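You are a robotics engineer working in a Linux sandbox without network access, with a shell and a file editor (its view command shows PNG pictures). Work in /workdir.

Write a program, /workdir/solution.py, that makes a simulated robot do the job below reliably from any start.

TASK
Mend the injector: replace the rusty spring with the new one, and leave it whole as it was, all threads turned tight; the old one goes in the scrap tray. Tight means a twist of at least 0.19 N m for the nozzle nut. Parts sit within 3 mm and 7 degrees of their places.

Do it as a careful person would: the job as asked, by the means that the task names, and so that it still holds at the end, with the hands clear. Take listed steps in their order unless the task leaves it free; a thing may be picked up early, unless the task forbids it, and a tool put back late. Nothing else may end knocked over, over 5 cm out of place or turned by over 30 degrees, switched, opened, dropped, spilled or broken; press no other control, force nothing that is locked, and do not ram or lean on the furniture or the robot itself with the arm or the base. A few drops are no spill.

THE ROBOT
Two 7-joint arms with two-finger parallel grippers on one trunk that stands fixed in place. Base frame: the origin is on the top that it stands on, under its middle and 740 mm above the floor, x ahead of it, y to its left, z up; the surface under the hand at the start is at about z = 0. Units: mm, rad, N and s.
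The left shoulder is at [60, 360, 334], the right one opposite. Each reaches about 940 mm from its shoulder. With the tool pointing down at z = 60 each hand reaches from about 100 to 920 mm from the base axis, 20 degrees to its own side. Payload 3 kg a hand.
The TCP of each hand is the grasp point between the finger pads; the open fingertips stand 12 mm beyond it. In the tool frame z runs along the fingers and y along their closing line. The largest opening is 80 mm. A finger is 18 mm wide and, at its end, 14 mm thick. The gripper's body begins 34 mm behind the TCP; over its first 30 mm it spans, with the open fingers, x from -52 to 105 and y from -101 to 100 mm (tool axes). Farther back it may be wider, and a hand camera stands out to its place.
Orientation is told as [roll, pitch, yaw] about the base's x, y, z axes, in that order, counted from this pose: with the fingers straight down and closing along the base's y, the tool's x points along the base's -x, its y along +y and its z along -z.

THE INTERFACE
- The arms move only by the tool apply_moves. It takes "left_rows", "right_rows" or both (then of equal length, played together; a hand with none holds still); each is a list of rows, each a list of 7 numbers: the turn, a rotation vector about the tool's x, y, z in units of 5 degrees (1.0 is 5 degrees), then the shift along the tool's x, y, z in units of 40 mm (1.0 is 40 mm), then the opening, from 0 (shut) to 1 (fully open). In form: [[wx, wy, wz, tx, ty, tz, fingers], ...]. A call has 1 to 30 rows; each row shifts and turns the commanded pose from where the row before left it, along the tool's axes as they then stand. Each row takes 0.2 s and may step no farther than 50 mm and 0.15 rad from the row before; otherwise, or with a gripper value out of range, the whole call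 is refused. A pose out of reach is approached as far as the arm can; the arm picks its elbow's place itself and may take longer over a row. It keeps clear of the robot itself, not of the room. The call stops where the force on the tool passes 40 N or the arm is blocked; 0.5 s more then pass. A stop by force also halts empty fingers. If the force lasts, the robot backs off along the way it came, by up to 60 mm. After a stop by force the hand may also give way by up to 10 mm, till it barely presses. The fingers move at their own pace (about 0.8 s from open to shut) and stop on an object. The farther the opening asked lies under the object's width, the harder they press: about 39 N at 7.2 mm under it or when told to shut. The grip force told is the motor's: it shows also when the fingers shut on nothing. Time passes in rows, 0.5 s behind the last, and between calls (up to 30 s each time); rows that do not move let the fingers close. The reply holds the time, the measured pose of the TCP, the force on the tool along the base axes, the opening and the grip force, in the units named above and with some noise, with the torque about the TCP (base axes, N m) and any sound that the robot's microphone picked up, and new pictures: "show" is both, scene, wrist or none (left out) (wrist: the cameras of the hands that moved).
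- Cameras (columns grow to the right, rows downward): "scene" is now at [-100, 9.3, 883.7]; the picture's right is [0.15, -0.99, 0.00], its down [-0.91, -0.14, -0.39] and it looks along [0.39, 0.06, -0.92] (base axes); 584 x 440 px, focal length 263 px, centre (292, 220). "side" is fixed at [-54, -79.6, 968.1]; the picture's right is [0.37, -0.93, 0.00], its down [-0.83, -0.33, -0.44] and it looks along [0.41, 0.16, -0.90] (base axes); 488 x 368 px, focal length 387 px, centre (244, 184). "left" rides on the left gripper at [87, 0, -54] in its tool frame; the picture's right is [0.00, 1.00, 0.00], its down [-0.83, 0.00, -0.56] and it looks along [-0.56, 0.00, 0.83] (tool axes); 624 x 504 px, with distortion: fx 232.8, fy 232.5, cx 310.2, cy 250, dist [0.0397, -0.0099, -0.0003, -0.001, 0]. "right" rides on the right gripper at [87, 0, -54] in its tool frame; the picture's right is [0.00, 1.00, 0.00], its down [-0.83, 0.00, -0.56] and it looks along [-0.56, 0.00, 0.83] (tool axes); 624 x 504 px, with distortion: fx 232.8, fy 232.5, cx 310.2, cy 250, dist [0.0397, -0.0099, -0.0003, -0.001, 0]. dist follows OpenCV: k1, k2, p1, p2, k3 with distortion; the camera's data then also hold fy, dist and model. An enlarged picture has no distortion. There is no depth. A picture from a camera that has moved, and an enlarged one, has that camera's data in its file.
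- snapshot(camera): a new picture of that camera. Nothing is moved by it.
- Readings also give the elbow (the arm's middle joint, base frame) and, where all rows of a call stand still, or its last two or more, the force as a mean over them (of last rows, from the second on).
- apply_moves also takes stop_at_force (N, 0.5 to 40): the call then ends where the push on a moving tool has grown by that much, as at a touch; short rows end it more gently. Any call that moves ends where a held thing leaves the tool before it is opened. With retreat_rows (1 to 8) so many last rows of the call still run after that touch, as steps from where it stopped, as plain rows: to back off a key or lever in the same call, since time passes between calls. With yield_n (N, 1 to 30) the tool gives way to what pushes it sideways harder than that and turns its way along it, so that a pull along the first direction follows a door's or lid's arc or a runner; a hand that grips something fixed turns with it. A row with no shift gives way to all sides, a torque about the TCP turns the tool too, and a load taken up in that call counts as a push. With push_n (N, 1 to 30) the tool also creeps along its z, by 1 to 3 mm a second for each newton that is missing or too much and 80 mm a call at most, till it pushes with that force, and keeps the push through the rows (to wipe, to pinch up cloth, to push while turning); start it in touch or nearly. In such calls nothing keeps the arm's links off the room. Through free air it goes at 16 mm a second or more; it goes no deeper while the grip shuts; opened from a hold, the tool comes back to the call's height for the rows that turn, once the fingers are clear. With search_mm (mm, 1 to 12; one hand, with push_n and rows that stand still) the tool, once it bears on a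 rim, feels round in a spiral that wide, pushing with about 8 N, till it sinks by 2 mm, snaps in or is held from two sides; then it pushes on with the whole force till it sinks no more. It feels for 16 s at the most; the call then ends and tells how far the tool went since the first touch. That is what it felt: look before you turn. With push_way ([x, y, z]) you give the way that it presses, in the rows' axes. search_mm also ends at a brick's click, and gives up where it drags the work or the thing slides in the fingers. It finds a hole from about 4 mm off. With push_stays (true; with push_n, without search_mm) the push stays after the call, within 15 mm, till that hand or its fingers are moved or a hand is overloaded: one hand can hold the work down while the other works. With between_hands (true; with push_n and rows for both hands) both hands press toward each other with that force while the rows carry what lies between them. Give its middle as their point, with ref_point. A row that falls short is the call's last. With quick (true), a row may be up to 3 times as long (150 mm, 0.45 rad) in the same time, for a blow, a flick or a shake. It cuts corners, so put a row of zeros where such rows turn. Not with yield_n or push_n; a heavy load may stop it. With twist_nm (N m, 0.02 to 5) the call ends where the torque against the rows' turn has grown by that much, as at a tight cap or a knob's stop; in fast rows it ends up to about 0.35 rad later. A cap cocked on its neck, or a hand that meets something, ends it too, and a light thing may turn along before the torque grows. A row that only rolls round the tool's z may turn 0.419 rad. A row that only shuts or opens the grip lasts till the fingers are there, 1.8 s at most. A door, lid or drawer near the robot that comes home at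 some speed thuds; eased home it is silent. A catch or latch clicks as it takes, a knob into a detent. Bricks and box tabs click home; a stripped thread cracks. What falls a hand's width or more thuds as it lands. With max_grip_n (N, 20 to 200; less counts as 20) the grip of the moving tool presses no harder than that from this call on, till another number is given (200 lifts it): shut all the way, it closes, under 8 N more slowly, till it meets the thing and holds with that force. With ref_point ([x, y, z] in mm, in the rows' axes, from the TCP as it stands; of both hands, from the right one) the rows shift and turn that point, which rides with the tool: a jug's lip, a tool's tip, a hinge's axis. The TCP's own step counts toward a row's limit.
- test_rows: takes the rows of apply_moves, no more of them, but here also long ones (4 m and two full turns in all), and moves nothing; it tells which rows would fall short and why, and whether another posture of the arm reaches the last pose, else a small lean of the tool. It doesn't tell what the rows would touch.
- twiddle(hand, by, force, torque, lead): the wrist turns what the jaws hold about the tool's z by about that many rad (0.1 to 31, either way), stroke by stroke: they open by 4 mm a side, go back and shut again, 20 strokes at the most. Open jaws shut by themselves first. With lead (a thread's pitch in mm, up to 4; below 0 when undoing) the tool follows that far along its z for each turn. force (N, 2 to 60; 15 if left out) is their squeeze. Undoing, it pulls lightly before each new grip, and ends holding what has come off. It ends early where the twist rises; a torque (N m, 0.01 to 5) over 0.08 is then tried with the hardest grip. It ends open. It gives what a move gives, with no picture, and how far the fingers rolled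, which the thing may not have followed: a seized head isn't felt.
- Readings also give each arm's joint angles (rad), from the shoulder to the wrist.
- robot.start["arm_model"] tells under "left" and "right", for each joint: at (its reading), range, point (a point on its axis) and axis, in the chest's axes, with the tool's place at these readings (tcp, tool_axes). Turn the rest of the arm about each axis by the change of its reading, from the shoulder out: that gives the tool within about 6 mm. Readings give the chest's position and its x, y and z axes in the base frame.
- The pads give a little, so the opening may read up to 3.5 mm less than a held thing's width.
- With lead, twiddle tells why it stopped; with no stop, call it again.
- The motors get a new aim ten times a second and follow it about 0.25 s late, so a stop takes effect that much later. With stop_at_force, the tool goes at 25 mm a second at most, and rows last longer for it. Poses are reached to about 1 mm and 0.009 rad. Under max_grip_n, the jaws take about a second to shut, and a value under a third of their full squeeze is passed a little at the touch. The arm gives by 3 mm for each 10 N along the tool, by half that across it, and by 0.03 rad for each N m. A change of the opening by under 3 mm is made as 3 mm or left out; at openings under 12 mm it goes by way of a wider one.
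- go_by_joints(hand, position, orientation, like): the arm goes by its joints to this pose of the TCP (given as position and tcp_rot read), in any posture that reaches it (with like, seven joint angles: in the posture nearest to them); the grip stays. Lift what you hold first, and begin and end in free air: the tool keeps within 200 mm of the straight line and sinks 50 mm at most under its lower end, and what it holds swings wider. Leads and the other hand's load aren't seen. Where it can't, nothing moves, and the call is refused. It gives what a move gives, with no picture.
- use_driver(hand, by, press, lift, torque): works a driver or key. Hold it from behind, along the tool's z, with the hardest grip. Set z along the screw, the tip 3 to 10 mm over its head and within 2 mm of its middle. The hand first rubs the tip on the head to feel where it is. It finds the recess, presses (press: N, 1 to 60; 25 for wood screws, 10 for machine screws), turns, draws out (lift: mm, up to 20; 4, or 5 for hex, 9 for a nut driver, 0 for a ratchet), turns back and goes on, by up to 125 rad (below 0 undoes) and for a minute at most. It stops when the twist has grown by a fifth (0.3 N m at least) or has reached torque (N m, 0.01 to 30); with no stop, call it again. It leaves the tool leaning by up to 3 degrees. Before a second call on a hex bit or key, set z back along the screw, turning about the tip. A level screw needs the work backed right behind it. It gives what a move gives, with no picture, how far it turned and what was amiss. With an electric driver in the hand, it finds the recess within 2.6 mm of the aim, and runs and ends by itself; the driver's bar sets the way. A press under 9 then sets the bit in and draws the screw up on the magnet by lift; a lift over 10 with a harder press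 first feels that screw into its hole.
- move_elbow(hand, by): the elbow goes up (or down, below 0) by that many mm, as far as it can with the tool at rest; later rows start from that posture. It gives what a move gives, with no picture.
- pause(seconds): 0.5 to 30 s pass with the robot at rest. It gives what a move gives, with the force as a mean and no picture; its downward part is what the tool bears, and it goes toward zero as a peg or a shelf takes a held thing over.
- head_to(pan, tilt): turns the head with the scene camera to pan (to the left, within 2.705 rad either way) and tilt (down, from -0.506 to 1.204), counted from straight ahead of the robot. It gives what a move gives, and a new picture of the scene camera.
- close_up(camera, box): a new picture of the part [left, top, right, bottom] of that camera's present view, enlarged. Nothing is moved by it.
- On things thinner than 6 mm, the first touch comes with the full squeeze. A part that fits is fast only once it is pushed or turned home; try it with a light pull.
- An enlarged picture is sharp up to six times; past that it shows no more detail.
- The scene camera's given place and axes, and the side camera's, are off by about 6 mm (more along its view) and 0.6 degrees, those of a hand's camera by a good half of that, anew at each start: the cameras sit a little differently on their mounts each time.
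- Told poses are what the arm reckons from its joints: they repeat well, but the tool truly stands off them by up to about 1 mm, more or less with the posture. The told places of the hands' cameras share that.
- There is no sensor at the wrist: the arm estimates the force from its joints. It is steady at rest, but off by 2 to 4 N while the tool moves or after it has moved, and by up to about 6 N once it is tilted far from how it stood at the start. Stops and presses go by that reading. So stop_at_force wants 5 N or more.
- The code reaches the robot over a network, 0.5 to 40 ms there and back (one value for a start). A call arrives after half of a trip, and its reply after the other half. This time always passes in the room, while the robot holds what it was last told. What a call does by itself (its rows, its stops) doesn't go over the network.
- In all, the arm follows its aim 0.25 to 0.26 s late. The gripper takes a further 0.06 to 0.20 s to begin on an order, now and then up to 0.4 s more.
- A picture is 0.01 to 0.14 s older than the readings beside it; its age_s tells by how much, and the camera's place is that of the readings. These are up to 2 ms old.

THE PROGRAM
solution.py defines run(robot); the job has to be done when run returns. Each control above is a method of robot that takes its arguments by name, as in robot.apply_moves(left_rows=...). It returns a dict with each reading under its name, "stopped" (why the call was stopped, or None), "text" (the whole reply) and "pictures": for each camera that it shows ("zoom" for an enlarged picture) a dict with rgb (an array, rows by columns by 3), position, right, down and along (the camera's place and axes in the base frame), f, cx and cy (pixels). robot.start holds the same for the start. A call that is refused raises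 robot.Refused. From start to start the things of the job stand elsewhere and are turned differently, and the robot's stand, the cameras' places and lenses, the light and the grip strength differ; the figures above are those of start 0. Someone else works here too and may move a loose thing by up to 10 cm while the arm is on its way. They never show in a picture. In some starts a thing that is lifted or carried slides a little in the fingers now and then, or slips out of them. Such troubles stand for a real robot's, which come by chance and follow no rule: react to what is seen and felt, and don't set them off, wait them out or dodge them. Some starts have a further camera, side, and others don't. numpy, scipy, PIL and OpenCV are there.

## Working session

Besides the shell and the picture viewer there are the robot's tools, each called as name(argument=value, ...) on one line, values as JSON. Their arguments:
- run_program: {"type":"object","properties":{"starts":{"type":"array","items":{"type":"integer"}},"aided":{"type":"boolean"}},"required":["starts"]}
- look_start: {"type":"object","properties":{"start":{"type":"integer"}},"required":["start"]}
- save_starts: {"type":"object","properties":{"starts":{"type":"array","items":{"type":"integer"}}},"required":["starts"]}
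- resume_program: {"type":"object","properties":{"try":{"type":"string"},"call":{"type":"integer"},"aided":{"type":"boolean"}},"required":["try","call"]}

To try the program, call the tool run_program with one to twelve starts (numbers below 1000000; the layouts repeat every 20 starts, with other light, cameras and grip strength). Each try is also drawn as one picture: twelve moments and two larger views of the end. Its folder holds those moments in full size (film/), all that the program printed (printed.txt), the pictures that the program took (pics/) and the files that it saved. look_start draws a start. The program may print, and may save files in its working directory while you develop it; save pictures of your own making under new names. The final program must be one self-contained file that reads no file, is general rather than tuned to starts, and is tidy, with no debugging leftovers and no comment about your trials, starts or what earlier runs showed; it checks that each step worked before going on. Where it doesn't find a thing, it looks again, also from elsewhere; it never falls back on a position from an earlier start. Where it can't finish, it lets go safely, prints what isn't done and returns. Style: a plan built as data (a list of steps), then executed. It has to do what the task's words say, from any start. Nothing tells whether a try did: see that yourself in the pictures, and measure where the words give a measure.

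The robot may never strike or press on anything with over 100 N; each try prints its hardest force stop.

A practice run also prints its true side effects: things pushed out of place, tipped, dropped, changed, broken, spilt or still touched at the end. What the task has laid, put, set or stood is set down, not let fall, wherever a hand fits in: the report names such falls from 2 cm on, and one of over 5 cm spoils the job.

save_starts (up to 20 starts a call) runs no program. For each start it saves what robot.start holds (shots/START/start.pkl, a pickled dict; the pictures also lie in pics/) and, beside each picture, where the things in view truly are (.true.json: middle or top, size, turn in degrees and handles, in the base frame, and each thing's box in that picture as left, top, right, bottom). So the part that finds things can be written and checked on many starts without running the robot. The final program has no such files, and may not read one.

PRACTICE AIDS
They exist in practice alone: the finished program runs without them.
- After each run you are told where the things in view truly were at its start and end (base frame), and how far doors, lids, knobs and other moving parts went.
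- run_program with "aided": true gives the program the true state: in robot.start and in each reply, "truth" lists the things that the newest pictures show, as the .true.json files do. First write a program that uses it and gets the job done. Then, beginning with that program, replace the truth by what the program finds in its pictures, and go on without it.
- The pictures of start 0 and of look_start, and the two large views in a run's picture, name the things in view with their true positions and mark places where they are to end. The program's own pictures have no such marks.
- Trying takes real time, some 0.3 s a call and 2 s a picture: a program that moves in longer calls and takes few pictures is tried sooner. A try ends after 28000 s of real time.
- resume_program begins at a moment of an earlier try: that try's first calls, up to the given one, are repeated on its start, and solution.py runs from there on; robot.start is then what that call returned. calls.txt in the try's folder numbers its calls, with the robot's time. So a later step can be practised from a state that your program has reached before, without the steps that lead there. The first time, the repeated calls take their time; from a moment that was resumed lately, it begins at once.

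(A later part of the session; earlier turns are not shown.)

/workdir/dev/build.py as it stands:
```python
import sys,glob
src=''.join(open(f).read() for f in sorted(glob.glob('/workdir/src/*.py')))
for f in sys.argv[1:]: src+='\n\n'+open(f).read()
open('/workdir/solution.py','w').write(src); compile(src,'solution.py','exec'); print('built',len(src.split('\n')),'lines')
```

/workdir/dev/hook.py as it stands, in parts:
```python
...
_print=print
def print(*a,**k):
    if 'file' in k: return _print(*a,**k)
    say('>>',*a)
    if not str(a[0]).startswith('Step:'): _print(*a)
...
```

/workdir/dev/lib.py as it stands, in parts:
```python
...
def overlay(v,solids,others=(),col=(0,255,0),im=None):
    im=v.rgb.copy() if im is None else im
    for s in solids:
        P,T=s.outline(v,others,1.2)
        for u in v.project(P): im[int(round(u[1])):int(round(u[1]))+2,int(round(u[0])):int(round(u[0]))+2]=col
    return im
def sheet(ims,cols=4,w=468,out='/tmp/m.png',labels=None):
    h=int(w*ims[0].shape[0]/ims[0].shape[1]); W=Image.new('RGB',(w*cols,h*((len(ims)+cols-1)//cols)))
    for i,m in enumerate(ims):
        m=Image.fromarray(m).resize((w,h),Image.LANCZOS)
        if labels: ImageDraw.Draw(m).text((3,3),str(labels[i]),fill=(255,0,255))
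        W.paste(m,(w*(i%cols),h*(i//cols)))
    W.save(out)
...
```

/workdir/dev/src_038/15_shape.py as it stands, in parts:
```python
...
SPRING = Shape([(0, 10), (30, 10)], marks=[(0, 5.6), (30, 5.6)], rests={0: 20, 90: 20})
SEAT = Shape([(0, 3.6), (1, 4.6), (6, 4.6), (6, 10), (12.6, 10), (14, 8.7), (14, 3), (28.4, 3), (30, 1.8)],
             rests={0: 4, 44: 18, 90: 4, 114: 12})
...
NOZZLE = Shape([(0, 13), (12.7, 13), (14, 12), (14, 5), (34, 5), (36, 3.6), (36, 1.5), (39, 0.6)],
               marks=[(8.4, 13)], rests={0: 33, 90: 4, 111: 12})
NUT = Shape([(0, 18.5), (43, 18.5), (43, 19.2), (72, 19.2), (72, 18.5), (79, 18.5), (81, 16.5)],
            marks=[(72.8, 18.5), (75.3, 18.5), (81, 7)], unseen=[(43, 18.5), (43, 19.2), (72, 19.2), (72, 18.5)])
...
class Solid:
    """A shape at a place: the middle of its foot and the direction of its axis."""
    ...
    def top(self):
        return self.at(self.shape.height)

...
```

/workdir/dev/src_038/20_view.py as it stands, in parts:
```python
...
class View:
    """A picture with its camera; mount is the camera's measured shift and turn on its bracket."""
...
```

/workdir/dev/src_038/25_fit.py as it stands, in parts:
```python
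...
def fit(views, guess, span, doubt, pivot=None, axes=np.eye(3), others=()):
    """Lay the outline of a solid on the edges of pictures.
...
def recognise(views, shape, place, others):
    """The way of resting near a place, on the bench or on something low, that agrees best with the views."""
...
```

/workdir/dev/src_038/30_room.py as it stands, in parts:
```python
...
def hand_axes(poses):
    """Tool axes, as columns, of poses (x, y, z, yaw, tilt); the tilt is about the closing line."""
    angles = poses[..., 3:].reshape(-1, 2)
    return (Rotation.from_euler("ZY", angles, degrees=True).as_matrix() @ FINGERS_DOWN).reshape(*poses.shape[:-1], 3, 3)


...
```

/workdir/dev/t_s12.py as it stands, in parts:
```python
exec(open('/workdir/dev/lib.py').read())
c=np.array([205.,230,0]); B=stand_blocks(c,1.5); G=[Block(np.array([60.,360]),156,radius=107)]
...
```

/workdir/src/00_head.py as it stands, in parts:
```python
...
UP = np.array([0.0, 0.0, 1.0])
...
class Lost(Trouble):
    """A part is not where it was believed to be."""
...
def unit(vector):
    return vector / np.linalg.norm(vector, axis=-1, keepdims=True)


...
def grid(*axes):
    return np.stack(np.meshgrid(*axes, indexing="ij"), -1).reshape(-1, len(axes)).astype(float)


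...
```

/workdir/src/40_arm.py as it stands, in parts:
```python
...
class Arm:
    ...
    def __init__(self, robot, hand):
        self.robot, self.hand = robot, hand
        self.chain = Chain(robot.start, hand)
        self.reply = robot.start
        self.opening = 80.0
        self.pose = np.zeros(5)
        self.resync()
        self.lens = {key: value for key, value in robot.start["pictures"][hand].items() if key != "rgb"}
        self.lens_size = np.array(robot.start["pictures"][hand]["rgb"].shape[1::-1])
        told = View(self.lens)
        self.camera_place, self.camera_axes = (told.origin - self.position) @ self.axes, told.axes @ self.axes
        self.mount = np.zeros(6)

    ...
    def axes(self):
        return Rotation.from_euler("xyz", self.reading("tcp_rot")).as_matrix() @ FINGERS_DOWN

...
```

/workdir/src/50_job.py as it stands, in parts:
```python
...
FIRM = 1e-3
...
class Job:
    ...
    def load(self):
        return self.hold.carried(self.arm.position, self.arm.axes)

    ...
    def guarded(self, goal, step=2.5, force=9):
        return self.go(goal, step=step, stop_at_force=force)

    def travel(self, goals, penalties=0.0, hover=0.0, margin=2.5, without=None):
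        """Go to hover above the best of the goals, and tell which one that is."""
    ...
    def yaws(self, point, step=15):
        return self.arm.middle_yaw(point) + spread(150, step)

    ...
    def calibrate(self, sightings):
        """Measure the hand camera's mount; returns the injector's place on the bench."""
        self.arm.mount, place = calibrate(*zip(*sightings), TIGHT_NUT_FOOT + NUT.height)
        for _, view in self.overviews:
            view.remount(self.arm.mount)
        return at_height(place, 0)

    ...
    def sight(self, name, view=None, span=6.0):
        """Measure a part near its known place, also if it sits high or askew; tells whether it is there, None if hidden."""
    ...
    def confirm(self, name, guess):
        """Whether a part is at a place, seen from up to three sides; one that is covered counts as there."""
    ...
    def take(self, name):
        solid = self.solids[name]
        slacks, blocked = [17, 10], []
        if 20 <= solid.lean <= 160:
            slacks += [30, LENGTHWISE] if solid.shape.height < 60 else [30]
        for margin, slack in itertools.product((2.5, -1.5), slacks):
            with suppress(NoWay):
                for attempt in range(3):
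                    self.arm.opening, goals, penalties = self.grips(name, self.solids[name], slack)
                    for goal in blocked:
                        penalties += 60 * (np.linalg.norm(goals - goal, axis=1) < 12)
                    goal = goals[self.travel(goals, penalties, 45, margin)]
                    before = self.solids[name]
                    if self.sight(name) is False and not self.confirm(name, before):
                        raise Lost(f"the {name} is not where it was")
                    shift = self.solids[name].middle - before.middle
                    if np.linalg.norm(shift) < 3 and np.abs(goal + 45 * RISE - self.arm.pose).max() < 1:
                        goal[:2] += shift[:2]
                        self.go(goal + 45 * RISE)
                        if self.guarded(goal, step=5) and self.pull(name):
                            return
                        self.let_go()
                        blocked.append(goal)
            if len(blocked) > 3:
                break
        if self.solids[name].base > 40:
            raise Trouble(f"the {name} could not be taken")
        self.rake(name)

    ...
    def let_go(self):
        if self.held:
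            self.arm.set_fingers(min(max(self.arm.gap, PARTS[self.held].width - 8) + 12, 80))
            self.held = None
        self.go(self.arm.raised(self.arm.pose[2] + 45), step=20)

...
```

```bash
cd /workdir && OMP_NUM_THREADS=1 python3 - <<'E'
exec(open('dev/lib.py').read())
d='runs/039_start127/pics/'
def pic(f):
    p=json.load(open(f.replace('.png','.json'))); p['position']=np.array(p['position']); p['rgb']=np.array(Image.open(f).convert('RGB')); return p
S=[]
for f in sorted(glob.glob(d+'*_zoom.png'))[:6]:
    v=View(pic(f)); n=fit([v],Solid(NUT,np.array([595,-130,85.])),[18,18,15,0,0,0],[20,20,20,.01,.01,FIRM]); S.append((v,v.axes@(n.top-v.origin)))
m,c=calibrate(*zip(*S),166); print(m,c)
vs=[View(pic(d+f'{n}_zoom.png'),m) for n in (207,210,215)]
nut=Solid(NUT,np.array([521,-26,0.]))
r=recognise(vs,SEAT,np.array([521,-26,81.3]),[nut]); print(r.middle,r.lean,r.score,r.base)
sheet([overlay(v,[r],[nut]) for v in vs],cols=3,w=400)
# the same search where no seat is: nut top alone, spring on the body
vs=[View(pic(f),m) for f in sorted(glob.glob(d+'*_zoom.png'))[3:6]]
for sh,z in ((SEAT,166),(SPRING,166),(NOZZLE,166)):
    r=recognise(vs,sh,np.array([595,-130,z]),[Solid(NUT,np.array([595,-130,85.]))]); print('false',round(r.score,2))
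E
```

```text
[ 3.33  2.32  4.84 -0.    0.   -0.01] [ 595.24 -129.74  166.  ]
[519.75 -20.63  91.67] 56.627998318676276 0.5297617787109677 78.36991179775652
false 0.15
false 0.14
false 0.1
```

View /tmp/m.png

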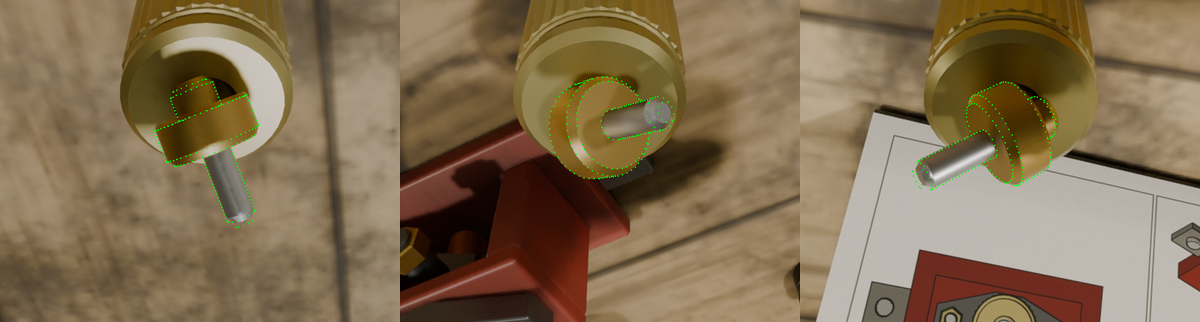

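```bash
cd /workdir && python3 - <<'E'
def sub(f,a,b):
    s=open(f).read(); assert s.count(a)==1,(f,a); open(f,'w').write(s.replace(a,b))
J='src/50_job.py'
sub(J,'''        slacks, blocked = [17, 10], []
''','''        slacks, blocked, confirmed = [17, 10], [], False
''')
sub(J,'''                    if self.sight(name) is False and not self.confirm(name, before):
                        raise Lost(f"the {name} is not where it was")
''','''                    if self.sight(name) is False and not confirmed and not (confirmed := self.confirm(name, before)):
                        raise Lost(f"the {name} is not where it was")
''')
E
cat > dev/x_perch.py <<'E'
# practice only: blank the first look round; lay the seat askew on the nut once
ONCE=dict(look=1,perch=1)
_look=Job.look_round
def look_round(self,rough):
    r=_look(self,rough)
    if ONCE['look']: ONCE['look']=0; return []
    return r
Job.look_round=look_round
_fiton=Job.fit_on
def fit_on(self,under,height):
    if ONCE['perch'] and self.held=='spring seat' and under=='new spring':
        ONCE['perch']=0; top=self.solids['nozzle nut'].top; name=self.held
        P=grid(*top[:,None],self.yaws(top),[-52,52]); A=hand_axes(P); ax=A@self.hold.axis
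        P[:,:3]=top+5*unit(ax*[1,1,0])+11.5*UP-A@self.hold.middle
        g=P[self.travel(P,np.random.default_rng().random(len(P))*20,hover=25)]
        self.guarded(g); self.let_go(); _print('PERCHED')
        self.guesses[name]=[self.solids.pop(name),Solid(SEAT,self.centre+120*UP)]
        raise Lost('perched')
    return _fiton(self,under,height)
Job.fit_on=fit_on
E
python3 dev/build.py dev/hook.py dev/x_perch.py
```

```text
built 1820 lines
```

run_program(starts=[132,127,501,509], aided=true)

```text
start 132: the program ran to its end; ended at 983 s after 334 calls; force stops 0; side effects: none; picture: runs/041_start132/film.png
truly, at the start (base frame, mm): new spring middle [157.0, 228.0, 15.0], turned 114.0 degrees; nozzle nut middle [205.0, 230.0, 126.0], turned -90.0 degrees; scrap tray top [197.0, 41.0, 4.0], turned -174.0 degrees; leaflet middle [493.0, 278.0, 133.0], turned -95.0 degrees; cleaner spray can middle [573.0, 705.0, 100.0], turned -94.0 degrees; carton middle [471.0, 606.0, 28.0], turned -88.0 degrees; carton middle [482.0, -131.0, 23.0], turned -93.0 degrees; grease tin middle [590.0, -118.0, 30.0], turned -89.0 degrees
truly, at the end (base frame, mm): new spring middle [205.0, 229.0, 111.0], turned 65.0 degrees; nozzle middle [205.0, 229.0, 164.0], turned -23.0 degrees; nozzle nut middle [205.0, 230.0, 126.0], turned -112.0 degrees; rusty spring middle [196.0, 41.0, 19.0], turned -83.0 degrees; scrap tray top [197.0, 41.0, 4.0], turned -174.0 degrees; leaflet middle [493.0, 278.0, 133.0], turned -95.0 degrees; scrap tray middle [197.0, 41.0, 14.0], turned -174.0 degrees
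PERCHED
Taking stock: perched.
The injector is mended.
real 922 cpu 195 MB 493

start 127: the program ran to its end; ended at 1177 s after 380 calls; force stops 0; side effects: none; picture: runs/041_start127/film.png
truly, at the start (base frame, mm): new spring middle [617.0, 44.0, 15.0], turned -22.0 degrees; nozzle middle [595.0, -130.0, 164.0], turned 90.0 degrees; nozzle nut middle [595.0, -130.0, 126.0], turned 90.0 degrees; scrap tray top [727.0, -188.0, 4.0], turned 95.0 degrees; leaflet middle [336.0, -184.0, 133.0], turned 83.0 degrees; carton middle [318.0, 231.0, 23.0], turned 87.0 degrees
truly, at the end (base frame, mm): new spring middle [596.0, -130.0, 111.0], turned -31.0 degrees; nozzle middle [595.0, -130.0, 164.0], turned 81.0 degrees; nozzle nut middle [595.0, -130.0, 126.0], turned 123.0 degrees; rusty spring middle [726.0, -189.0, 19.0], turned 28.0 degrees; scrap tray top [727.0, -188.0, 4.0], turned 95.0 degrees; leaflet middle [336.0, -184.0, 133.0], turned 83.0 degrees; scrap tray middle [727.0, -188.0, 14.0], turned 95.0 degrees
Taking stock: the nozzle nut is not in the fingers.
PERCHED
Taking stock: perched.
The injector is mended.
real 1129 cpu 227 MB 490

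start 501: the program ran to its end; ended at 1082 s after 366 calls; force stops 0; side effects: none; picture: runs/041_start501/film.png
truly, at the start (base frame, mm): new spring middle [219.0, 96.0, 15.0], turned -113.0 degrees; nozzle nut middle [305.0, 30.0, 126.0], turned -90.0 degrees; scrap tray top [214.0, -103.0, 4.0], turned -9.0 degrees; leaflet middle [562.0, 99.0, 133.0], turned -97.0 degrees; carton middle [582.0, -331.0, 23.0], turned -93.0 degrees; grease tin middle [690.0, -318.0, 30.0], turned -89.0 degrees; carton middle [571.0, 406.0, 28.0], turned -88.0 degrees
truly, at the end (base frame, mm): new spring middle [304.0, 30.0, 111.0], turned -105.0 degrees; nozzle middle [305.0, 30.0, 164.0], turned -173.0 degrees; nozzle nut middle [305.0, 30.0, 126.0], turned 2.0 degrees; rusty spring middle [212.0, -104.0, 19.0], turned -91.0 degrees; scrap tray top [214.0, -103.0, 4.0], turned -9.0 degrees; leaflet middle [562.0, 99.0, 133.0], turned -97.0 degrees; scrap tray middle [214.0, -103.0, 14.0], turned -9.0 degrees
PERCHED
Taking stock: perched.
The injector is mended.
real 1004 cpu 235 MB 503

start 509: the program ran to its end; ended at 1292 s after 440 calls; force stops 0; side effects: none; picture: runs/041_start509/film.png
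truly, at the start (base frame, mm): new spring middle [651.0, -204.0, 15.0], turned -119.0 degrees; nozzle middle [695.0, -230.0, 164.0], turned 90.0 degrees; nozzle nut middle [695.0, -230.0, 126.0], turned 90.0 degrees; scrap tray top [662.0, -12.0, 4.0], turned -2.0 degrees; leaflet middle [458.0, -315.0, 133.0], turned 89.0 degrees; scrap tray middle [662.0, -12.0, 14.0], turned -2.0 degrees; carton middle [418.0, 131.0, 23.0], turned 87.0 degrees; carton middle [425.0, 240.0, 20.0], turned 85.0 degrees; paraffin tin middle [414.0, 342.0, 48.0], turned 92.0 degrees
truly, at the end (base frame, mm): new spring middle [695.0, -230.0, 111.0], turned -120.0 degrees; nozzle middle [695.0, -230.0, 164.0], turned 69.0 degrees; nozzle nut middle [695.0, -230.0, 126.0], turned -82.0 degrees; rusty spring middle [664.0, -12.0, 19.0], turned 90.0 degrees; scrap tray top [662.0, -12.0, 4.0], turned -2.0 degrees; leaflet middle [458.0, -315.0, 133.0], turned 89.0 degrees; scrap tray middle [662.0, -12.0, 14.0], turned -2.0 degrees
Taking stock: the nozzle nut is not in the fingers.
Taking stock: the spring cage is not in the fingers.
PERCHED
Taking stock: perched.
The injector is mended.
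real 1270 cpu 278 MB 538
```

```bash
cd /workdir; for s in 132 127 501 509; do echo == $s; grep -E "search red|sight_nut" runs/041_start$s/log.txt | awk '{ if ($3=="search") printf "S%s ", $NF; else printf "%s ", $7}'; echo; awk '/perched/{f=1} f&&/inspect/{print}' runs/041_start$s/log.txt | sed -E 's/.*\]\), ([0-9]+), (np.float[0-9]*\()?([0-9.]+).*/\1:\3/' | tr '\n' ' '; echo; done
```

```text
== 132
S0.74 S0.86 0.54 S0.75 0.81 0.80 S0.64 S0.87 0.51 S0.77 0.80 0.80 0.77 0.78 0.76 S0.73 
44:0.11 114:0.15 113:0.11 44:0.1 1:0.16 114:0.11 0:0.0 16:0 0:0.0 114:0.16 48:0.63 
== 127
S0.62 S0.71 0.78 0.85 0.78 S0.55 S0.73 0.80 0.83 0.78 0.76 0.78 0.77 S0.74 
43:0.11 114:0.09 113:0.11 2:0 89:0.21 44:0.08 44:0.09 44:0 89:0.17 114:0.11 45:0.6 
== 501
S0.82 S0.82 0.78 0.83 0.80 S0.64 S0.3 S0.25 S0.23 S0.62 S0.84 0.80 0.81 0.79 0.72 0.77 0.69 S0.73 
44:0.24 45:0.08 114:0.15 43:0.11 44:0.14 10:0 43:0.13 39:0.09 0:0.38 44:0.09 50:0.57 
== 509
S0.74 S0.66 0.86 0.85 0.82 S0.71 S0.7 0.85 0.78 0.82 0.78 0.83 0.83 S0.73 
114:0.13 90:0.21 44:0 44:0.11 45:0.16 44:0.12 44:0.08 44:0 45:0.42 91:0.17 52:0.59 
```

```bash
cd /workdir && python3 - <<'E'
import glob,re,collections,numpy as np
S=collections.defaultdict(list)
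for f in sorted(glob.glob('runs/0[34]*/log.txt')+glob.glob('runs/02[5-9]*/log.txt')):
    t=open(f).read(); tag=f.split('/')[1]
    if 'unscrew' not in t: continue
    for c,s in re.findall(r'search (\w+) \[.*\] (-?[0-9.]+)',t):
        if c!='red' and (c!='yellow' or tag>='029'): S[c].append((float(s),tag))
    if tag>='030':
      for w,n,s in re.findall(r'fit#\d+ (sight|turn_nut) ([a-z ]+?) (-?[0-9.]+) ',t): S[w+' '+n].append((float(s),tag))
for k,v in S.items():
    v.sort(); print(k,len(v),'median',v[len(v)//2][0],'lowest',[(a,b[:3]+b[9:]) for a,b in v[:4]] if ' ' not in k else [a for a,b in v[:12]])
E
```

```text
pale 45 median 0.7 lowest [(0.57, '02513'), (0.57, '03013'), (0.58, '02511'), (0.58, '03011')]
blue 20 median 0.91 lowest [(0.57, '034118'), (0.65, '041509'), (0.72, '02512'), (0.72, '03012')]
yellow 37 median 0.63 lowest [(0.51, '03019'), (0.55, '03013'), (0.55, '03017'), (0.57, '041509')]
turn_nut nozzle nut 66 median 0.77 lowest [0.73, 0.73, 0.73, 0.73, 0.74, 0.74, 0.74, 0.74, 0.75, 0.75, 0.75, 0.75]
sight nozzle nut 75 median 0.81 lowest [0.18, 0.18, 0.23, 0.24, 0.26, 0.27, 0.27, 0.27, 0.29, 0.29, 0.36, 0.43]
sight nozzle 79 median 0.72 lowest [0.42, 0.58, 0.59, 0.6, 0.62, 0.62, 0.62, 0.63, 0.63, 0.64, 0.64, 0.64]
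sight spring cage 100 median 0.78 lowest [-0.0, 0.01, 0.02, 0.03, 0.03, 0.04, 0.05, 0.05, 0.07, 0.07, 0.09, 0.2]
sight spring seat 144 median 0.4 lowest [0.11, 0.11, 0.12, 0.12, 0.12, 0.13, 0.13, 0.13, 0.13, 0.13, 0.13, 0.13]
sight rusty spring 27 median 0.71 lowest [0.63, 0.64, 0.66, 0.66, 0.66, 0.67, 0.67, 0.69, 0.69, 0.69, 0.7, 0.7]
sight new spring 47 median 0.69 lowest [0.59, 0.63, 0.63, 0.64, 0.65, 0.65, 0.65, 0.65, 0.65, 0.66, 0.67, 0.67]
sight body 13 median 0.77 lowest [0.68, 0.72, 0.74, 0.74, 0.76, 0.77, 0.77, 0.77, 0.79, 0.79, 0.8, 0.81]
```

```bash
cd /workdir && python3 dev/build.py && cp solution.py dev/solution_042.py && cp -r src dev/src_042; awk 'length>135' solution.py | wc -l; grep -nE "truth|pickle|open\(|ONCE|say\(" solution.py; tail -36 solution.py
```

```text
built 1719 lines
0
]
MOST_TRIES, MOST_SETBACKS = 12, 2


def execute(job, step):
    try:
        step.action(job, *step.arguments)
    except Trouble as surprise:
        job.setbacks += not isinstance(surprise, Lost)
        if job.setbacks > MOST_SETBACKS or not job.is_surveyed():
            raise
        print(f"Taking stock: {surprise}.")
        for attempt in range(3):
            with suppress(Lost):
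                return job.take_stock()
        raise


def run(robot):
    """Always work on the first step whose check fails, so that a step which has come undone is done again."""
    job, tries = Job(robot), Counter()
    while step := next((step for step in PLAN if not step.check(job, *step.arguments)), None):
        try:
            tries[step.title] += 1
            if tries[step.title] > MOST_TRIES:
                raise Trouble("a step keeps failing")
            print(f"Step: {step.title}.")
            execute(job, step)
        except (Trouble, robot.Refused) as trouble:
            undone = [later.title for later in PLAN[PLAN.index(step):]]
            with suppress(Trouble, robot.Refused):
                job.withdraw()
                undone.pop()
            print(f"Stopped: {trouble}. Not done: {'; '.join(undone) or 'nothing'}.")
            return
    print("The injector is mended.")
```

run_program(starts=[140,141,142,143,144,145,146])

```text
start 140: the program ran to its end; ended at 661 s after 221 calls; force stops 0; side effects: none; picture: runs/042_start140/film.png
truly, at the start (base frame, mm): new spring middle [203.0, 97.0, 15.0], turned -98.0 degrees; nozzle nut middle [255.0, 80.0, 126.0], turned -90.0 degrees; scrap tray top [311.0, -98.0, 4.0], turned 152.0 degrees; leaflet middle [555.0, 79.0, 133.0], turned -86.0 degrees; cleaner spray can middle [623.0, 555.0, 100.0], turned -94.0 degrees; grease tin middle [640.0, -267.0, 30.0], turned -89.0 degrees; carton middle [532.0, -281.0, 23.0], turned -93.0 degrees; carton middle [521.0, 456.0, 28.0], turned -88.0 degrees; lapping tin middle [628.0, 467.0, 23.0], turned -91.0 degrees
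truly, at the end (base frame, mm): new spring middle [255.0, 80.0, 111.0], turned -112.0 degrees; nozzle middle [255.0, 79.0, 164.0], turned -163.0 degrees; nozzle nut middle [255.0, 80.0, 126.0], turned -70.0 degrees; rusty spring middle [308.0, -103.0, 19.0], turned -125.0 degrees; scrap tray top [311.0, -98.0, 4.0], turned 152.0 degrees; scrap tray middle [311.0, -98.0, 14.0], turned 152.0 degrees; leaflet middle [555.0, 79.0, 133.0], turned -86.0 degrees
Step: find the injector, the new spring and the tray.
Step: unscrew the nozzle nut and set it aside.
Step: set the nozzle aside.
Step: set the spring cage aside.
Step: rest the spring seat on the nut.
Step: put the rusty spring in the scrap tray.
Step: fit the new spring.
Step: fit the spring seat.
Step: fit the spring cage.
Taking stock: the spring cage is not in the fingers.
Step: fit the spring cage.
Step: fit the nozzle.
Step: set the nozzle nut on its thread.
Step: screw the nozzle nut tight.
Step: take the hand clear.
The injector is mended.

start 141: the program ran to its end; ended at 1117 s after 387 calls; force stops 0; side effects: none; picture: runs/042_start141/film.png
truly, at the start (base frame, mm): new spring middle [219.0, 96.0, 15.0], turned -113.0 degrees; nozzle nut middle [305.0, 30.0, 126.0], turned -90.0 degrees; scrap tray top [214.0, -103.0, 4.0], turned -9.0 degrees; grease tin middle [690.0, -317.0, 30.0], turned -89.0 degrees; carton middle [582.0, -331.0, 23.0], turned -93.0 degrees; leaflet middle [562.0, 99.0, 133.0], turned -97.0 degrees; carton middle [575.0, -440.0, 20.0], turned -95.0 degrees; carton middle [571.0, 406.0, 28.0], turned -88.0 degrees
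truly, at the end (base frame, mm): new spring middle [306.0, 30.0, 111.0], turned -100.0 degrees; nozzle middle [305.0, 30.0, 164.0], turned -102.0 degrees; nozzle nut middle [305.0, 30.0, 126.0], turned -20.0 degrees; rusty spring middle [213.0, -107.0, 19.0], turned -125.0 degrees; scrap tray top [214.0, -103.0, 4.0], turned -9.0 degrees; leaflet middle [562.0, 99.0, 133.0], turned -97.0 degrees; scrap tray middle [214.0, -103.0, 14.0], turned -9.0 degrees
Step: find the injector, the new spring and the tray.
Step: unscrew the nozzle nut and set it aside.
Step: set the nozzle aside.
Step: set the spring cage aside.
Step: rest the spring seat on the nut.
Step: put the rusty spring in the scrap tray.
Step: fit the new spring.
Taking stock: the new spring is not in the fingers.
Step: fit the new spring.
Step: fit the spring seat.
Step: fit the spring cage.
Taking stock: the spring cage is not in the fingers.
Step: fit the spring cage.
Taking stock: the spring cage is not in the fingers.
Step: fit the spring cage.
Taking stock: the spring cage is not in the fingers.
Step: fit the spring cage.
Step: fit the spring cage.
Step: fit the nozzle.
Step: set the nozzle nut on its thread.
Step: screw the nozzle nut tight.
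Step: take the hand clear.
The injector is mended.

start 142: the program ran to its end; ended at 575 s after 194 calls; force stops 0; side effects: none; picture: runs/042_start142/film.png
truly, at the start (base frame, mm): new spring middle [766.0, -77.0, 15.0], turned 95.0 degrees; nozzle middle [595.0, -130.0, 164.0], turned 90.0 degrees; nozzle nut middle [595.0, -130.0, 126.0], turned 90.0 degrees; scrap tray top [521.0, 12.0, 4.0], turned 55.0 degrees; leaflet middle [309.0, -225.0, 133.0], turned 93.0 degrees; carton middle [329.0, -506.0, 28.0], turned 92.0 degrees; scrap tray middle [521.0, 12.0, 14.0], turned 55.0 degrees
truly, at the end (base frame, mm): new spring middle [595.0, -131.0, 111.0], turned 87.0 degrees; nozzle middle [595.0, -130.0, 164.0], turned 81.0 degrees; nozzle nut middle [595.0, -130.0, 126.0], turned -167.0 degrees; rusty spring middle [522.0, 9.0, 19.0], turned 144.0 degrees; scrap tray top [521.0, 12.0, 4.0], turned 55.0 degrees; scrap tray middle [521.0, 12.0, 14.0], turned 55.0 degrees; leaflet middle [309.0, -225.0, 133.0], turned 93.0 degrees
Step: find the injector, the new spring and the tray.
Step: unscrew the nozzle nut and set it aside.
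Step: set the nozzle aside.
Step: set the spring cage aside.
Step: rest the spring seat on the nut.
Step: put the rusty spring in the scrap tray.
Step: fit the new spring.
Step: fit the spring seat.
Step: fit the spring cage.
Step: fit the nozzle.
Step: set the nozzle nut on its thread.
Step: screw the nozzle nut tight.
Step: take the hand clear.
The injector is mended.

start 143: the program ran to its end; ended at 719 s after 244 calls; force stops 0; side effects: none; picture: runs/042_start143/film.png
truly, at the start (base frame, mm): new spring middle [551.0, -229.0, 15.0], turned 8.0 degrees; nozzle middle [595.0, -130.0, 164.0], turned 90.0 degrees; nozzle nut middle [595.0, -130.0, 126.0], turned 90.0 degrees; scrap tray top [661.0, 150.0, 4.0], turned 121.0 degrees; scrap tray middle [661.0, 150.0, 14.0], turned 121.0 degrees; leaflet middle [334.0, -104.0, 133.0], turned 75.0 degrees; carton middle [318.0, 231.0, 23.0], turned 87.0 degrees
truly, at the end (base frame, mm): new spring middle [595.0, -130.0, 111.0], turned 2.0 degrees; nozzle middle [595.0, -130.0, 164.0], turned 87.0 degrees; nozzle nut middle [595.0, -130.0, 126.0], turned -144.0 degrees; rusty spring middle [658.0, 146.0, 19.0], turned 55.0 degrees; scrap tray top [661.0, 150.0, 4.0], turned 121.0 degrees; leaflet middle [334.0, -104.0, 133.0], turned 75.0 degrees; scrap tray middle [661.0, 150.0, 14.0], turned 121.0 degrees
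Step: find the injector, the new spring and the tray.
Step: unscrew the nozzle nut and set it aside.
Taking stock: the nozzle nut is not in the fingers.
Step: set the nozzle aside.
Step: set the spring cage aside.
Step: rest the spring seat on the nut.
Step: rest the spring seat on the nut.
Step: put the rusty spring in the scrap tray.
Step: fit the new spring.
Step: fit the spring seat.
Step: fit the spring cage.
Step: fit the nozzle.
Step: set the nozzle nut on its thread.
Step: screw the nozzle nut tight.
Step: take the hand clear.
The injector is mended.

start 144: the program ran to its end; ended at 583 s after 189 calls; force stops 0; side effects: none; picture: runs/042_start144/film.png
truly, at the start (base frame, mm): new spring middle [644.0, -13.0, 15.0], turned -103.0 degrees; nozzle middle [595.0, -130.0, 164.0], turned 90.0 degrees; nozzle nut middle [595.0, -130.0, 126.0], turned 90.0 degrees; scrap tray top [793.0, -12.0, 4.0], turned -36.0 degrees; leaflet middle [395.0, -164.0, 133.0], turned 75.0 degrees; carton middle [329.0, -506.0, 28.0], turned 92.0 degrees; cleaner spray can middle [227.0, -605.0, 100.0], turned 86.0 degrees; lapping tin middle [222.0, -517.0, 23.0], turned 89.0 degrees; carton middle [325.0, -610.0, 23.0], turned 85.0 degrees; scrap tray middle [793.0, -12.0, 14.0], turned -36.0 degrees
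truly, at the end (base frame, mm): new spring middle [595.0, -130.0, 111.0], turned -105.0 degrees; nozzle middle [595.0, -131.0, 164.0], turned 13.0 degrees; nozzle nut middle [595.0, -130.0, 126.0], turned 14.0 degrees; rusty spring middle [797.0, -9.0, 19.0], turned 41.0 degrees; scrap tray top [793.0, -12.0, 4.0], turned -36.0 degrees; leaflet middle [395.0, -164.0, 133.0], turned 75.0 degrees; scrap tray middle [793.0, -12.0, 14.0], turned -36.0 degrees
Step: find the injector, the new spring and the tray.
Step: unscrew the nozzle nut and set it aside.
Step: set the nozzle aside.
Step: set the spring cage aside.
Step: rest the spring seat on the nut.
Step: put the rusty spring in the scrap tray.
Step: fit the new spring.
Step: fit the spring seat.
Step: fit the spring cage.
Step: fit the nozzle.
Step: set the nozzle nut on its thread.
Step: screw the nozzle nut tight.
Step: take the hand clear.
The injector is mended.

start 145: the program ran to its end; ended at 715 s after 230 calls; force stops 0; side effects: none; picture: runs/042_start145/film.png
truly, at the start (base frame, mm): new spring middle [346.0, 55.0, 15.0], turned -109.0 degrees; nozzle middle [305.0, 130.0, 164.0], turned -90.0 degrees; nozzle nut middle [305.0, 130.0, 126.0], turned -90.0 degrees; scrap tray top [303.0, -90.0, 4.0], turned 133.0 degrees; leaflet middle [601.0, 149.0, 133.0], turned -90.0 degrees; carton middle [582.0, -231.0, 23.0], turned -93.0 degrees; scrap tray middle [303.0, -90.0, 14.0], turned 133.0 degrees; grease tin middle [690.0, -217.0, 30.0], turned -89.0 degrees
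truly, at the end (base frame, mm): new spring middle [306.0, 130.0, 111.0], turned -101.0 degrees; nozzle middle [306.0, 130.0, 164.0], turned -136.0 degrees; nozzle nut middle [305.0, 130.0, 126.0], turned 159.0 degrees; rusty spring middle [299.0, -94.0, 19.0], turned -168.0 degrees; scrap tray top [303.0, -90.0, 4.0], turned 133.0 degrees; leaflet middle [601.0, 149.0, 133.0], turned -90.0 degrees; scrap tray middle [303.0, -90.0, 14.0], turned 133.0 degrees
Step: find the injector, the new spring and the tray.
Step: unscrew the nozzle nut and set it aside.
Step: set the nozzle aside.
Step: set the spring cage aside.
Step: rest the spring seat on the nut.
Step: put the rusty spring in the scrap tray.
Step: fit the new spring.
Taking stock: the new spring is not where it was.
Step: fit the new spring.
Step: fit the spring seat.
Step: fit the spring cage.
Step: fit the nozzle.
Step: set the nozzle nut on its thread.
Step: screw the nozzle nut tight.
Step: take the hand clear.
The injector is mended.

start 146: the program ran to its end; ended at 574 s after 188 calls; force stops 1, the hardest at 40 N; side effects: none; picture: runs/042_start146/film.png
truly, at the start (base frame, mm): new spring middle [336.0, -70.0, 15.0], turned -74.0 degrees; nozzle nut middle [305.0, 30.0, 126.0], turned -90.0 degrees; scrap tray top [155.0, -59.0, 4.0], turned -124.0 degrees; carton middle [582.0, -331.0, 23.0], turned -93.0 degrees; grease tin middle [690.0, -317.0, 30.0], turned -89.0 degrees; leaflet middle [519.0, -20.0, 133.0], turned -97.0 degrees; carton middle [575.0, -440.0, 20.0], turned -95.0 degrees
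truly, at the end (base frame, mm): new spring middle [305.0, 29.0, 111.0], turned -85.0 degrees; nozzle middle [305.0, 29.0, 164.0], turned -151.0 degrees; nozzle nut middle [305.0, 30.0, 126.0], turned -11.0 degrees; rusty spring middle [148.0, -67.0, 19.0], turned -142.0 degrees; scrap tray top [155.0, -59.0, 4.0], turned -124.0 degrees; leaflet middle [519.0, -20.0, 133.0], turned -97.0 degrees; scrap tray middle [155.0, -59.0, 14.0], turned -124.0 degrees
Step: find the injector, the new spring and the tray.
Step: unscrew the nozzle nut and set it aside.
Step: set the nozzle aside.
Step: set the spring cage aside.
Step: rest the spring seat on the nut.
Step: put the rusty spring in the scrap tray.
Step: fit the new spring.
Step: fit the spring seat.
Step: fit the spring cage.
Step: fit the nozzle.
Step: set the nozzle nut on its thread.
Step: screw the nozzle nut tight.
Step: take the hand clear.
The injector is mended.
```

run_program(starts=[147,148,149,150,151,152,153])

```text
start 147: the program ran to its end; ended at 668 s after 228 calls; force stops 0; side effects: none; picture: runs/043_start147/film.png
truly, at the start (base frame, mm): new spring middle [617.0, 44.0, 15.0], turned -22.0 degrees; nozzle middle [595.0, -130.0, 164.0], turned 90.0 degrees; nozzle nut middle [595.0, -130.0, 126.0], turned 90.0 degrees; scrap tray top [727.0, -188.0, 4.0], turned 95.0 degrees; leaflet middle [336.0, -184.0, 133.0], turned 83.0 degrees; carton middle [329.0, -506.0, 28.0], turned 92.0 degrees; scrap tray middle [727.0, -188.0, 14.0], turned 95.0 degrees; carton middle [318.0, 231.0, 23.0], turned 87.0 degrees
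truly, at the end (base frame, mm): new spring middle [596.0, -130.0, 111.0], turned -24.0 degrees; nozzle middle [595.0, -130.0, 164.0], turned 86.0 degrees; nozzle nut middle [595.0, -130.0, 126.0], turned -7.0 degrees; rusty spring middle [729.0, -190.0, 19.0], turned 39.0 degrees; scrap tray top [727.0, -188.0, 4.0], turned 95.0 degrees; leaflet middle [336.0, -184.0, 133.0], turned 83.0 degrees; scrap tray middle [727.0, -188.0, 14.0], turned 95.0 degrees
Step: find the injector, the new spring and the tray.
Step: unscrew the nozzle nut and set it aside.
Step: set the nozzle aside.
Step: set the spring cage aside.
Step: rest the spring seat on the nut.
Step: put the rusty spring in the scrap tray.
Step: fit the new spring.
Taking stock: the new spring is not in the fingers.
Step: fit the new spring.
Step: fit the spring seat.
Step: fit the spring cage.
Step: fit the nozzle.
Step: set the nozzle nut on its thread.
Step: screw the nozzle nut tight.
Step: take the hand clear.
The injector is mended.

start 148: the program ran to its end; ended at 604 s after 194 calls; force stops 0; side effects: none; picture: runs/043_start148/film.png
truly, at the start (base frame, mm): new spring middle [735.0, -49.0, 15.0], turned -85.0 degrees; nozzle middle [595.0, -130.0, 164.0], turned 90.0 degrees; nozzle nut middle [595.0, -130.0, 126.0], turned 90.0 degrees; scrap tray top [521.0, 104.0, 4.0], turned 127.0 degrees; scrap tray middle [521.0, 104.0, 14.0], turned 127.0 degrees; carton middle [318.0, 231.0, 23.0], turned 87.0 degrees; leaflet middle [307.0, -163.0, 133.0], turned 83.0 degrees
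truly, at the end (base frame, mm): new spring middle [595.0, -130.0, 111.0], turned -82.0 degrees; nozzle middle [595.0, -130.0, 164.0], turned 80.0 degrees; nozzle nut middle [595.0, -130.0, 126.0], turned 7.0 degrees; rusty spring middle [522.0, 102.0, 19.0], turned 63.0 degrees; scrap tray top [521.0, 104.0, 4.0], turned 127.0 degrees; leaflet middle [307.0, -163.0, 133.0], turned 83.0 degrees; scrap tray middle [521.0, 104.0, 14.0], turned 127.0 degrees
Step: find the injector, the new spring and the tray.
Step: unscrew the nozzle nut and set it aside.
Step: set the nozzle aside.
Step: set the spring cage aside.
Step: rest the spring seat on the nut.
Step: put the rusty spring in the scrap tray.
Step: fit the new spring.
Step: fit the spring seat.
Step: fit the spring cage.
Step: fit the nozzle.
Step: set the nozzle nut on its thread.
Step: screw the nozzle nut tight.
Step: take the hand clear.
The injector is mended.

start 149: the program ran to its end; ended at 679 s after 223 calls; force stops 0; side effects: none; picture: runs/043_start149/film.png
truly, at the start (base frame, mm): new spring middle [651.0, -204.0, 15.0], turned -119.0 degrees; nozzle middle [695.0, -230.0, 164.0], turned 90.0 degrees; nozzle nut middle [695.0, -230.0, 126.0], turned 90.0 degrees; scrap tray top [662.0, -12.0, 4.0], turned -2.0 degrees; leaflet middle [458.0, -315.0, 133.0], turned 89.0 degrees; scrap tray middle [662.0, -12.0, 14.0], turned -2.0 degrees; carton middle [418.0, 131.0, 23.0], turned 87.0 degrees; carton middle [425.0, 240.0, 20.0], turned 85.0 degrees; carton middle [429.0, -606.0, 28.0], turned 92.0 degrees
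truly, at the end (base frame, mm): new spring middle [696.0, -230.0, 111.0], turned -120.0 degrees; nozzle middle [695.0, -231.0, 164.0], turned 13.0 degrees; nozzle nut middle [695.0, -230.0, 126.0], turned -4.0 degrees; rusty spring middle [663.0, -14.0, 19.0], turned 88.0 degrees; scrap tray top [662.0, -12.0, 4.0], turned -2.0 degrees; leaflet middle [458.0, -315.0, 133.0], turned 89.0 degrees; scrap tray middle [662.0, -12.0, 14.0], turned -2.0 degrees
Step: find the injector, the new spring and the tray.
Step: unscrew the nozzle nut and set it aside.
Step: set the nozzle aside.
Step: set the spring cage aside.
Step: rest the spring seat on the nut.
Step: put the rusty spring in the scrap tray.
Step: fit the new spring.
Step: fit the spring seat.
Step: fit the spring cage.
Taking stock: the spring cage is not where it was.
Step: fit the spring cage.
Step: fit the nozzle.
Step: set the nozzle nut on its thread.
Step: screw the nozzle nut tight.
Step: take the hand clear.
The injector is mended.

start 150: the program ran to its end; ended at 735 s after 250 calls; force stops 0; side effects: none; picture: runs/043_start150/film.png
truly, at the start (base frame, mm): new spring middle [261.0, 40.0, 15.0], turned 51.0 degrees; nozzle middle [305.0, 130.0, 164.0], turned -90.0 degrees; nozzle nut middle [305.0, 130.0, 126.0], turned -90.0 degrees; scrap tray top [273.0, -106.0, 4.0], turned -72.0 degrees; leaflet middle [558.0, 157.0, 133.0], turned -101.0 degrees; carton middle [571.0, 506.0, 28.0], turned -88.0 degrees; carton middle [582.0, -231.0, 23.0], turned -93.0 degrees
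truly, at the end (base frame, mm): new spring middle [305.0, 130.0, 111.0], turned 46.0 degrees; nozzle middle [306.0, 130.0, 164.0], turned -109.0 degrees; nozzle nut middle [305.0, 130.0, 126.0], turned -178.0 degrees; rusty spring middle [265.0, -109.0, 19.0], turned -170.0 degrees; scrap tray top [273.0, -106.0, 4.0], turned -72.0 degrees; leaflet middle [558.0, 157.0, 133.0], turned -101.0 degrees; scrap tray middle [273.0, -106.0, 14.0], turned -72.0 degrees
Step: find the injector, the new spring and the tray.
Step: unscrew the nozzle nut and set it aside.
Step: set the nozzle aside.
Step: set the spring cage aside.
Step: rest the spring seat on the nut.
Step: put the rusty spring in the scrap tray.
Step: fit the new spring.
Step: fit the spring seat.
Step: fit the spring cage.
Step: fit the nozzle.
Taking stock: the nozzle is not where it was.
Step: fit the nozzle.
Step: set the nozzle nut on its thread.
Step: set the nozzle nut on its thread.
Step: screw the nozzle nut tight.
Step: take the hand clear.
The injector is mended.

start 151: the program ran to its end; ended at 572 s after 189 calls; force stops 0; side effects: none; picture: runs/043_start151/film.png
truly, at the start (base frame, mm): new spring middle [719.0, -77.0, 15.0], turned -63.0 degrees; nozzle middle [595.0, -130.0, 164.0], turned 90.0 degrees; nozzle nut middle [595.0, -130.0, 126.0], turned 90.0 degrees; scrap tray top [703.0, -199.0, 4.0], turned 100.0 degrees; leaflet middle [329.0, -98.0, 133.0], turned 95.0 degrees; carton middle [318.0, 231.0, 23.0], turned 87.0 degrees; scrap tray middle [703.0, -199.0, 14.0], turned 100.0 degrees; carton middle [329.0, -506.0, 28.0], turned 92.0 degrees
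truly, at the end (base frame, mm): new spring middle [595.0, -130.0, 111.0], turned -62.0 degrees; nozzle middle [595.0, -130.0, 164.0], turned 85.0 degrees; nozzle nut middle [595.0, -130.0, 126.0], turned -121.0 degrees; rusty spring middle [705.0, -201.0, 19.0], turned 14.0 degrees; scrap tray top [703.0, -199.0, 4.0], turned 100.0 degrees; scrap tray middle [703.0, -199.0, 14.0], turned 100.0 degrees; leaflet middle [329.0, -98.0, 133.0], turned 95.0 degrees
Step: find the injector, the new spring and the tray.
Step: unscrew the nozzle nut and set it aside.
Step: set the nozzle aside.
Step: set the spring cage aside.
Step: rest the spring seat on the nut.
Step: put the rusty spring in the scrap tray.
Step: fit the new spring.
Step: fit the spring seat.
Step: fit the spring cage.
Step: fit the nozzle.
Step: set the nozzle nut on its thread.
Step: screw the nozzle nut tight.
Step: take the hand clear.
The injector is mended.

start 152: the program ran to its end; ended at 602 s after 192 calls; force stops 0; side effects: none; picture: runs/043_start152/film.png
truly, at the start (base frame, mm): new spring middle [157.0, 228.0, 15.0], turned 114.0 degrees; nozzle middle [205.0, 230.0, 164.0], turned -90.0 degrees; nozzle nut middle [205.0, 230.0, 126.0], turned -90.0 degrees; scrap tray top [197.0, 41.0, 4.0], turned -174.0 degrees; grease tin middle [590.0, -118.0, 30.0], turned -89.0 degrees; leaflet middle [493.0, 278.0, 133.0], turned -95.0 degrees; carton middle [482.0, -131.0, 23.0], turned -93.0 degrees; cleaner spray can middle [573.0, 705.0, 100.0], turned -94.0 degrees; carton middle [471.0, 606.0, 28.0], turned -88.0 degrees; carton middle [475.0, 709.0, 23.0], turned -95.0 degrees; lapping tin middle [578.0, 617.0, 23.0], turned -91.0 degrees
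truly, at the end (base frame, mm): new spring middle [205.0, 230.0, 111.0], turned 110.0 degrees; nozzle middle [205.0, 230.0, 164.0], turned -161.0 degrees; nozzle nut middle [205.0, 230.0, 126.0], turned 60.0 degrees; rusty spring middle [196.0, 42.0, 19.0], turned -97.0 degrees; scrap tray top [197.0, 41.0, 4.0], turned -174.0 degrees; leaflet middle [493.0, 278.0, 133.0], turned -95.0 degrees; scrap tray middle [197.0, 41.0, 14.0], turned -174.0 degrees
Step: find the injector, the new spring and the tray.
Step: unscrew the nozzle nut and set it aside.
Step: set the nozzle aside.
Step: set the spring cage aside.
Step: rest the spring seat on the nut.
Step: put the rusty spring in the scrap tray.
Step: fit the new spring.
Step: fit the spring seat.
Step: fit the spring cage.
Step: fit the nozzle.
Step: set the nozzle nut on its thread.
Step: screw the nozzle nut tight.
Step: take the hand clear.
The injector is mended.

start 153: the program ran to its end; ended at 569 s after 189 calls; force stops 0; side effects: none; picture: runs/043_start153/film.png
truly, at the start (base frame, mm): new spring middle [517.0, -97.0, 15.0], turned 137.0 degrees; nozzle middle [595.0, -130.0, 164.0], turned 90.0 degrees; nozzle nut middle [595.0, -130.0, 126.0], turned 90.0 degrees; scrap tray top [606.0, 63.0, 4.0], turned 104.0 degrees; leaflet middle [346.0, -140.0, 133.0], turned 84.0 degrees; scrap tray middle [606.0, 63.0, 14.0], turned 104.0 degrees; carton middle [329.0, -506.0, 28.0], turned 92.0 degrees
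truly, at the end (base frame, mm): new spring middle [595.0, -129.0, 111.0], turned 145.0 degrees; nozzle middle [595.0, -129.0, 164.0], turned -9.0 degrees; nozzle nut middle [595.0, -130.0, 126.0], turned -148.0 degrees; rusty spring middle [607.0, 63.0, 19.0], turned 37.0 degrees; scrap tray top [606.0, 63.0, 4.0], turned 104.0 degrees; leaflet middle [346.0, -140.0, 133.0], turned 84.0 degrees; scrap tray middle [606.0, 63.0, 14.0], turned 104.0 degrees
Step: find the injector, the new spring and the tray.
Step: unscrew the nozzle nut and set it aside.
Step: set the nozzle aside.
Step: set the spring cage aside.
Step: rest the spring seat on the nut.
Step: put the rusty spring in the scrap tray.
Step: fit the new spring.
Step: fit the spring seat.
Step: fit the spring cage.
Step: fit the nozzle.
Step: set the nozzle nut on its thread.
Step: screw the nozzle nut tight.
Step: take the hand clear.
The injector is mended.
```

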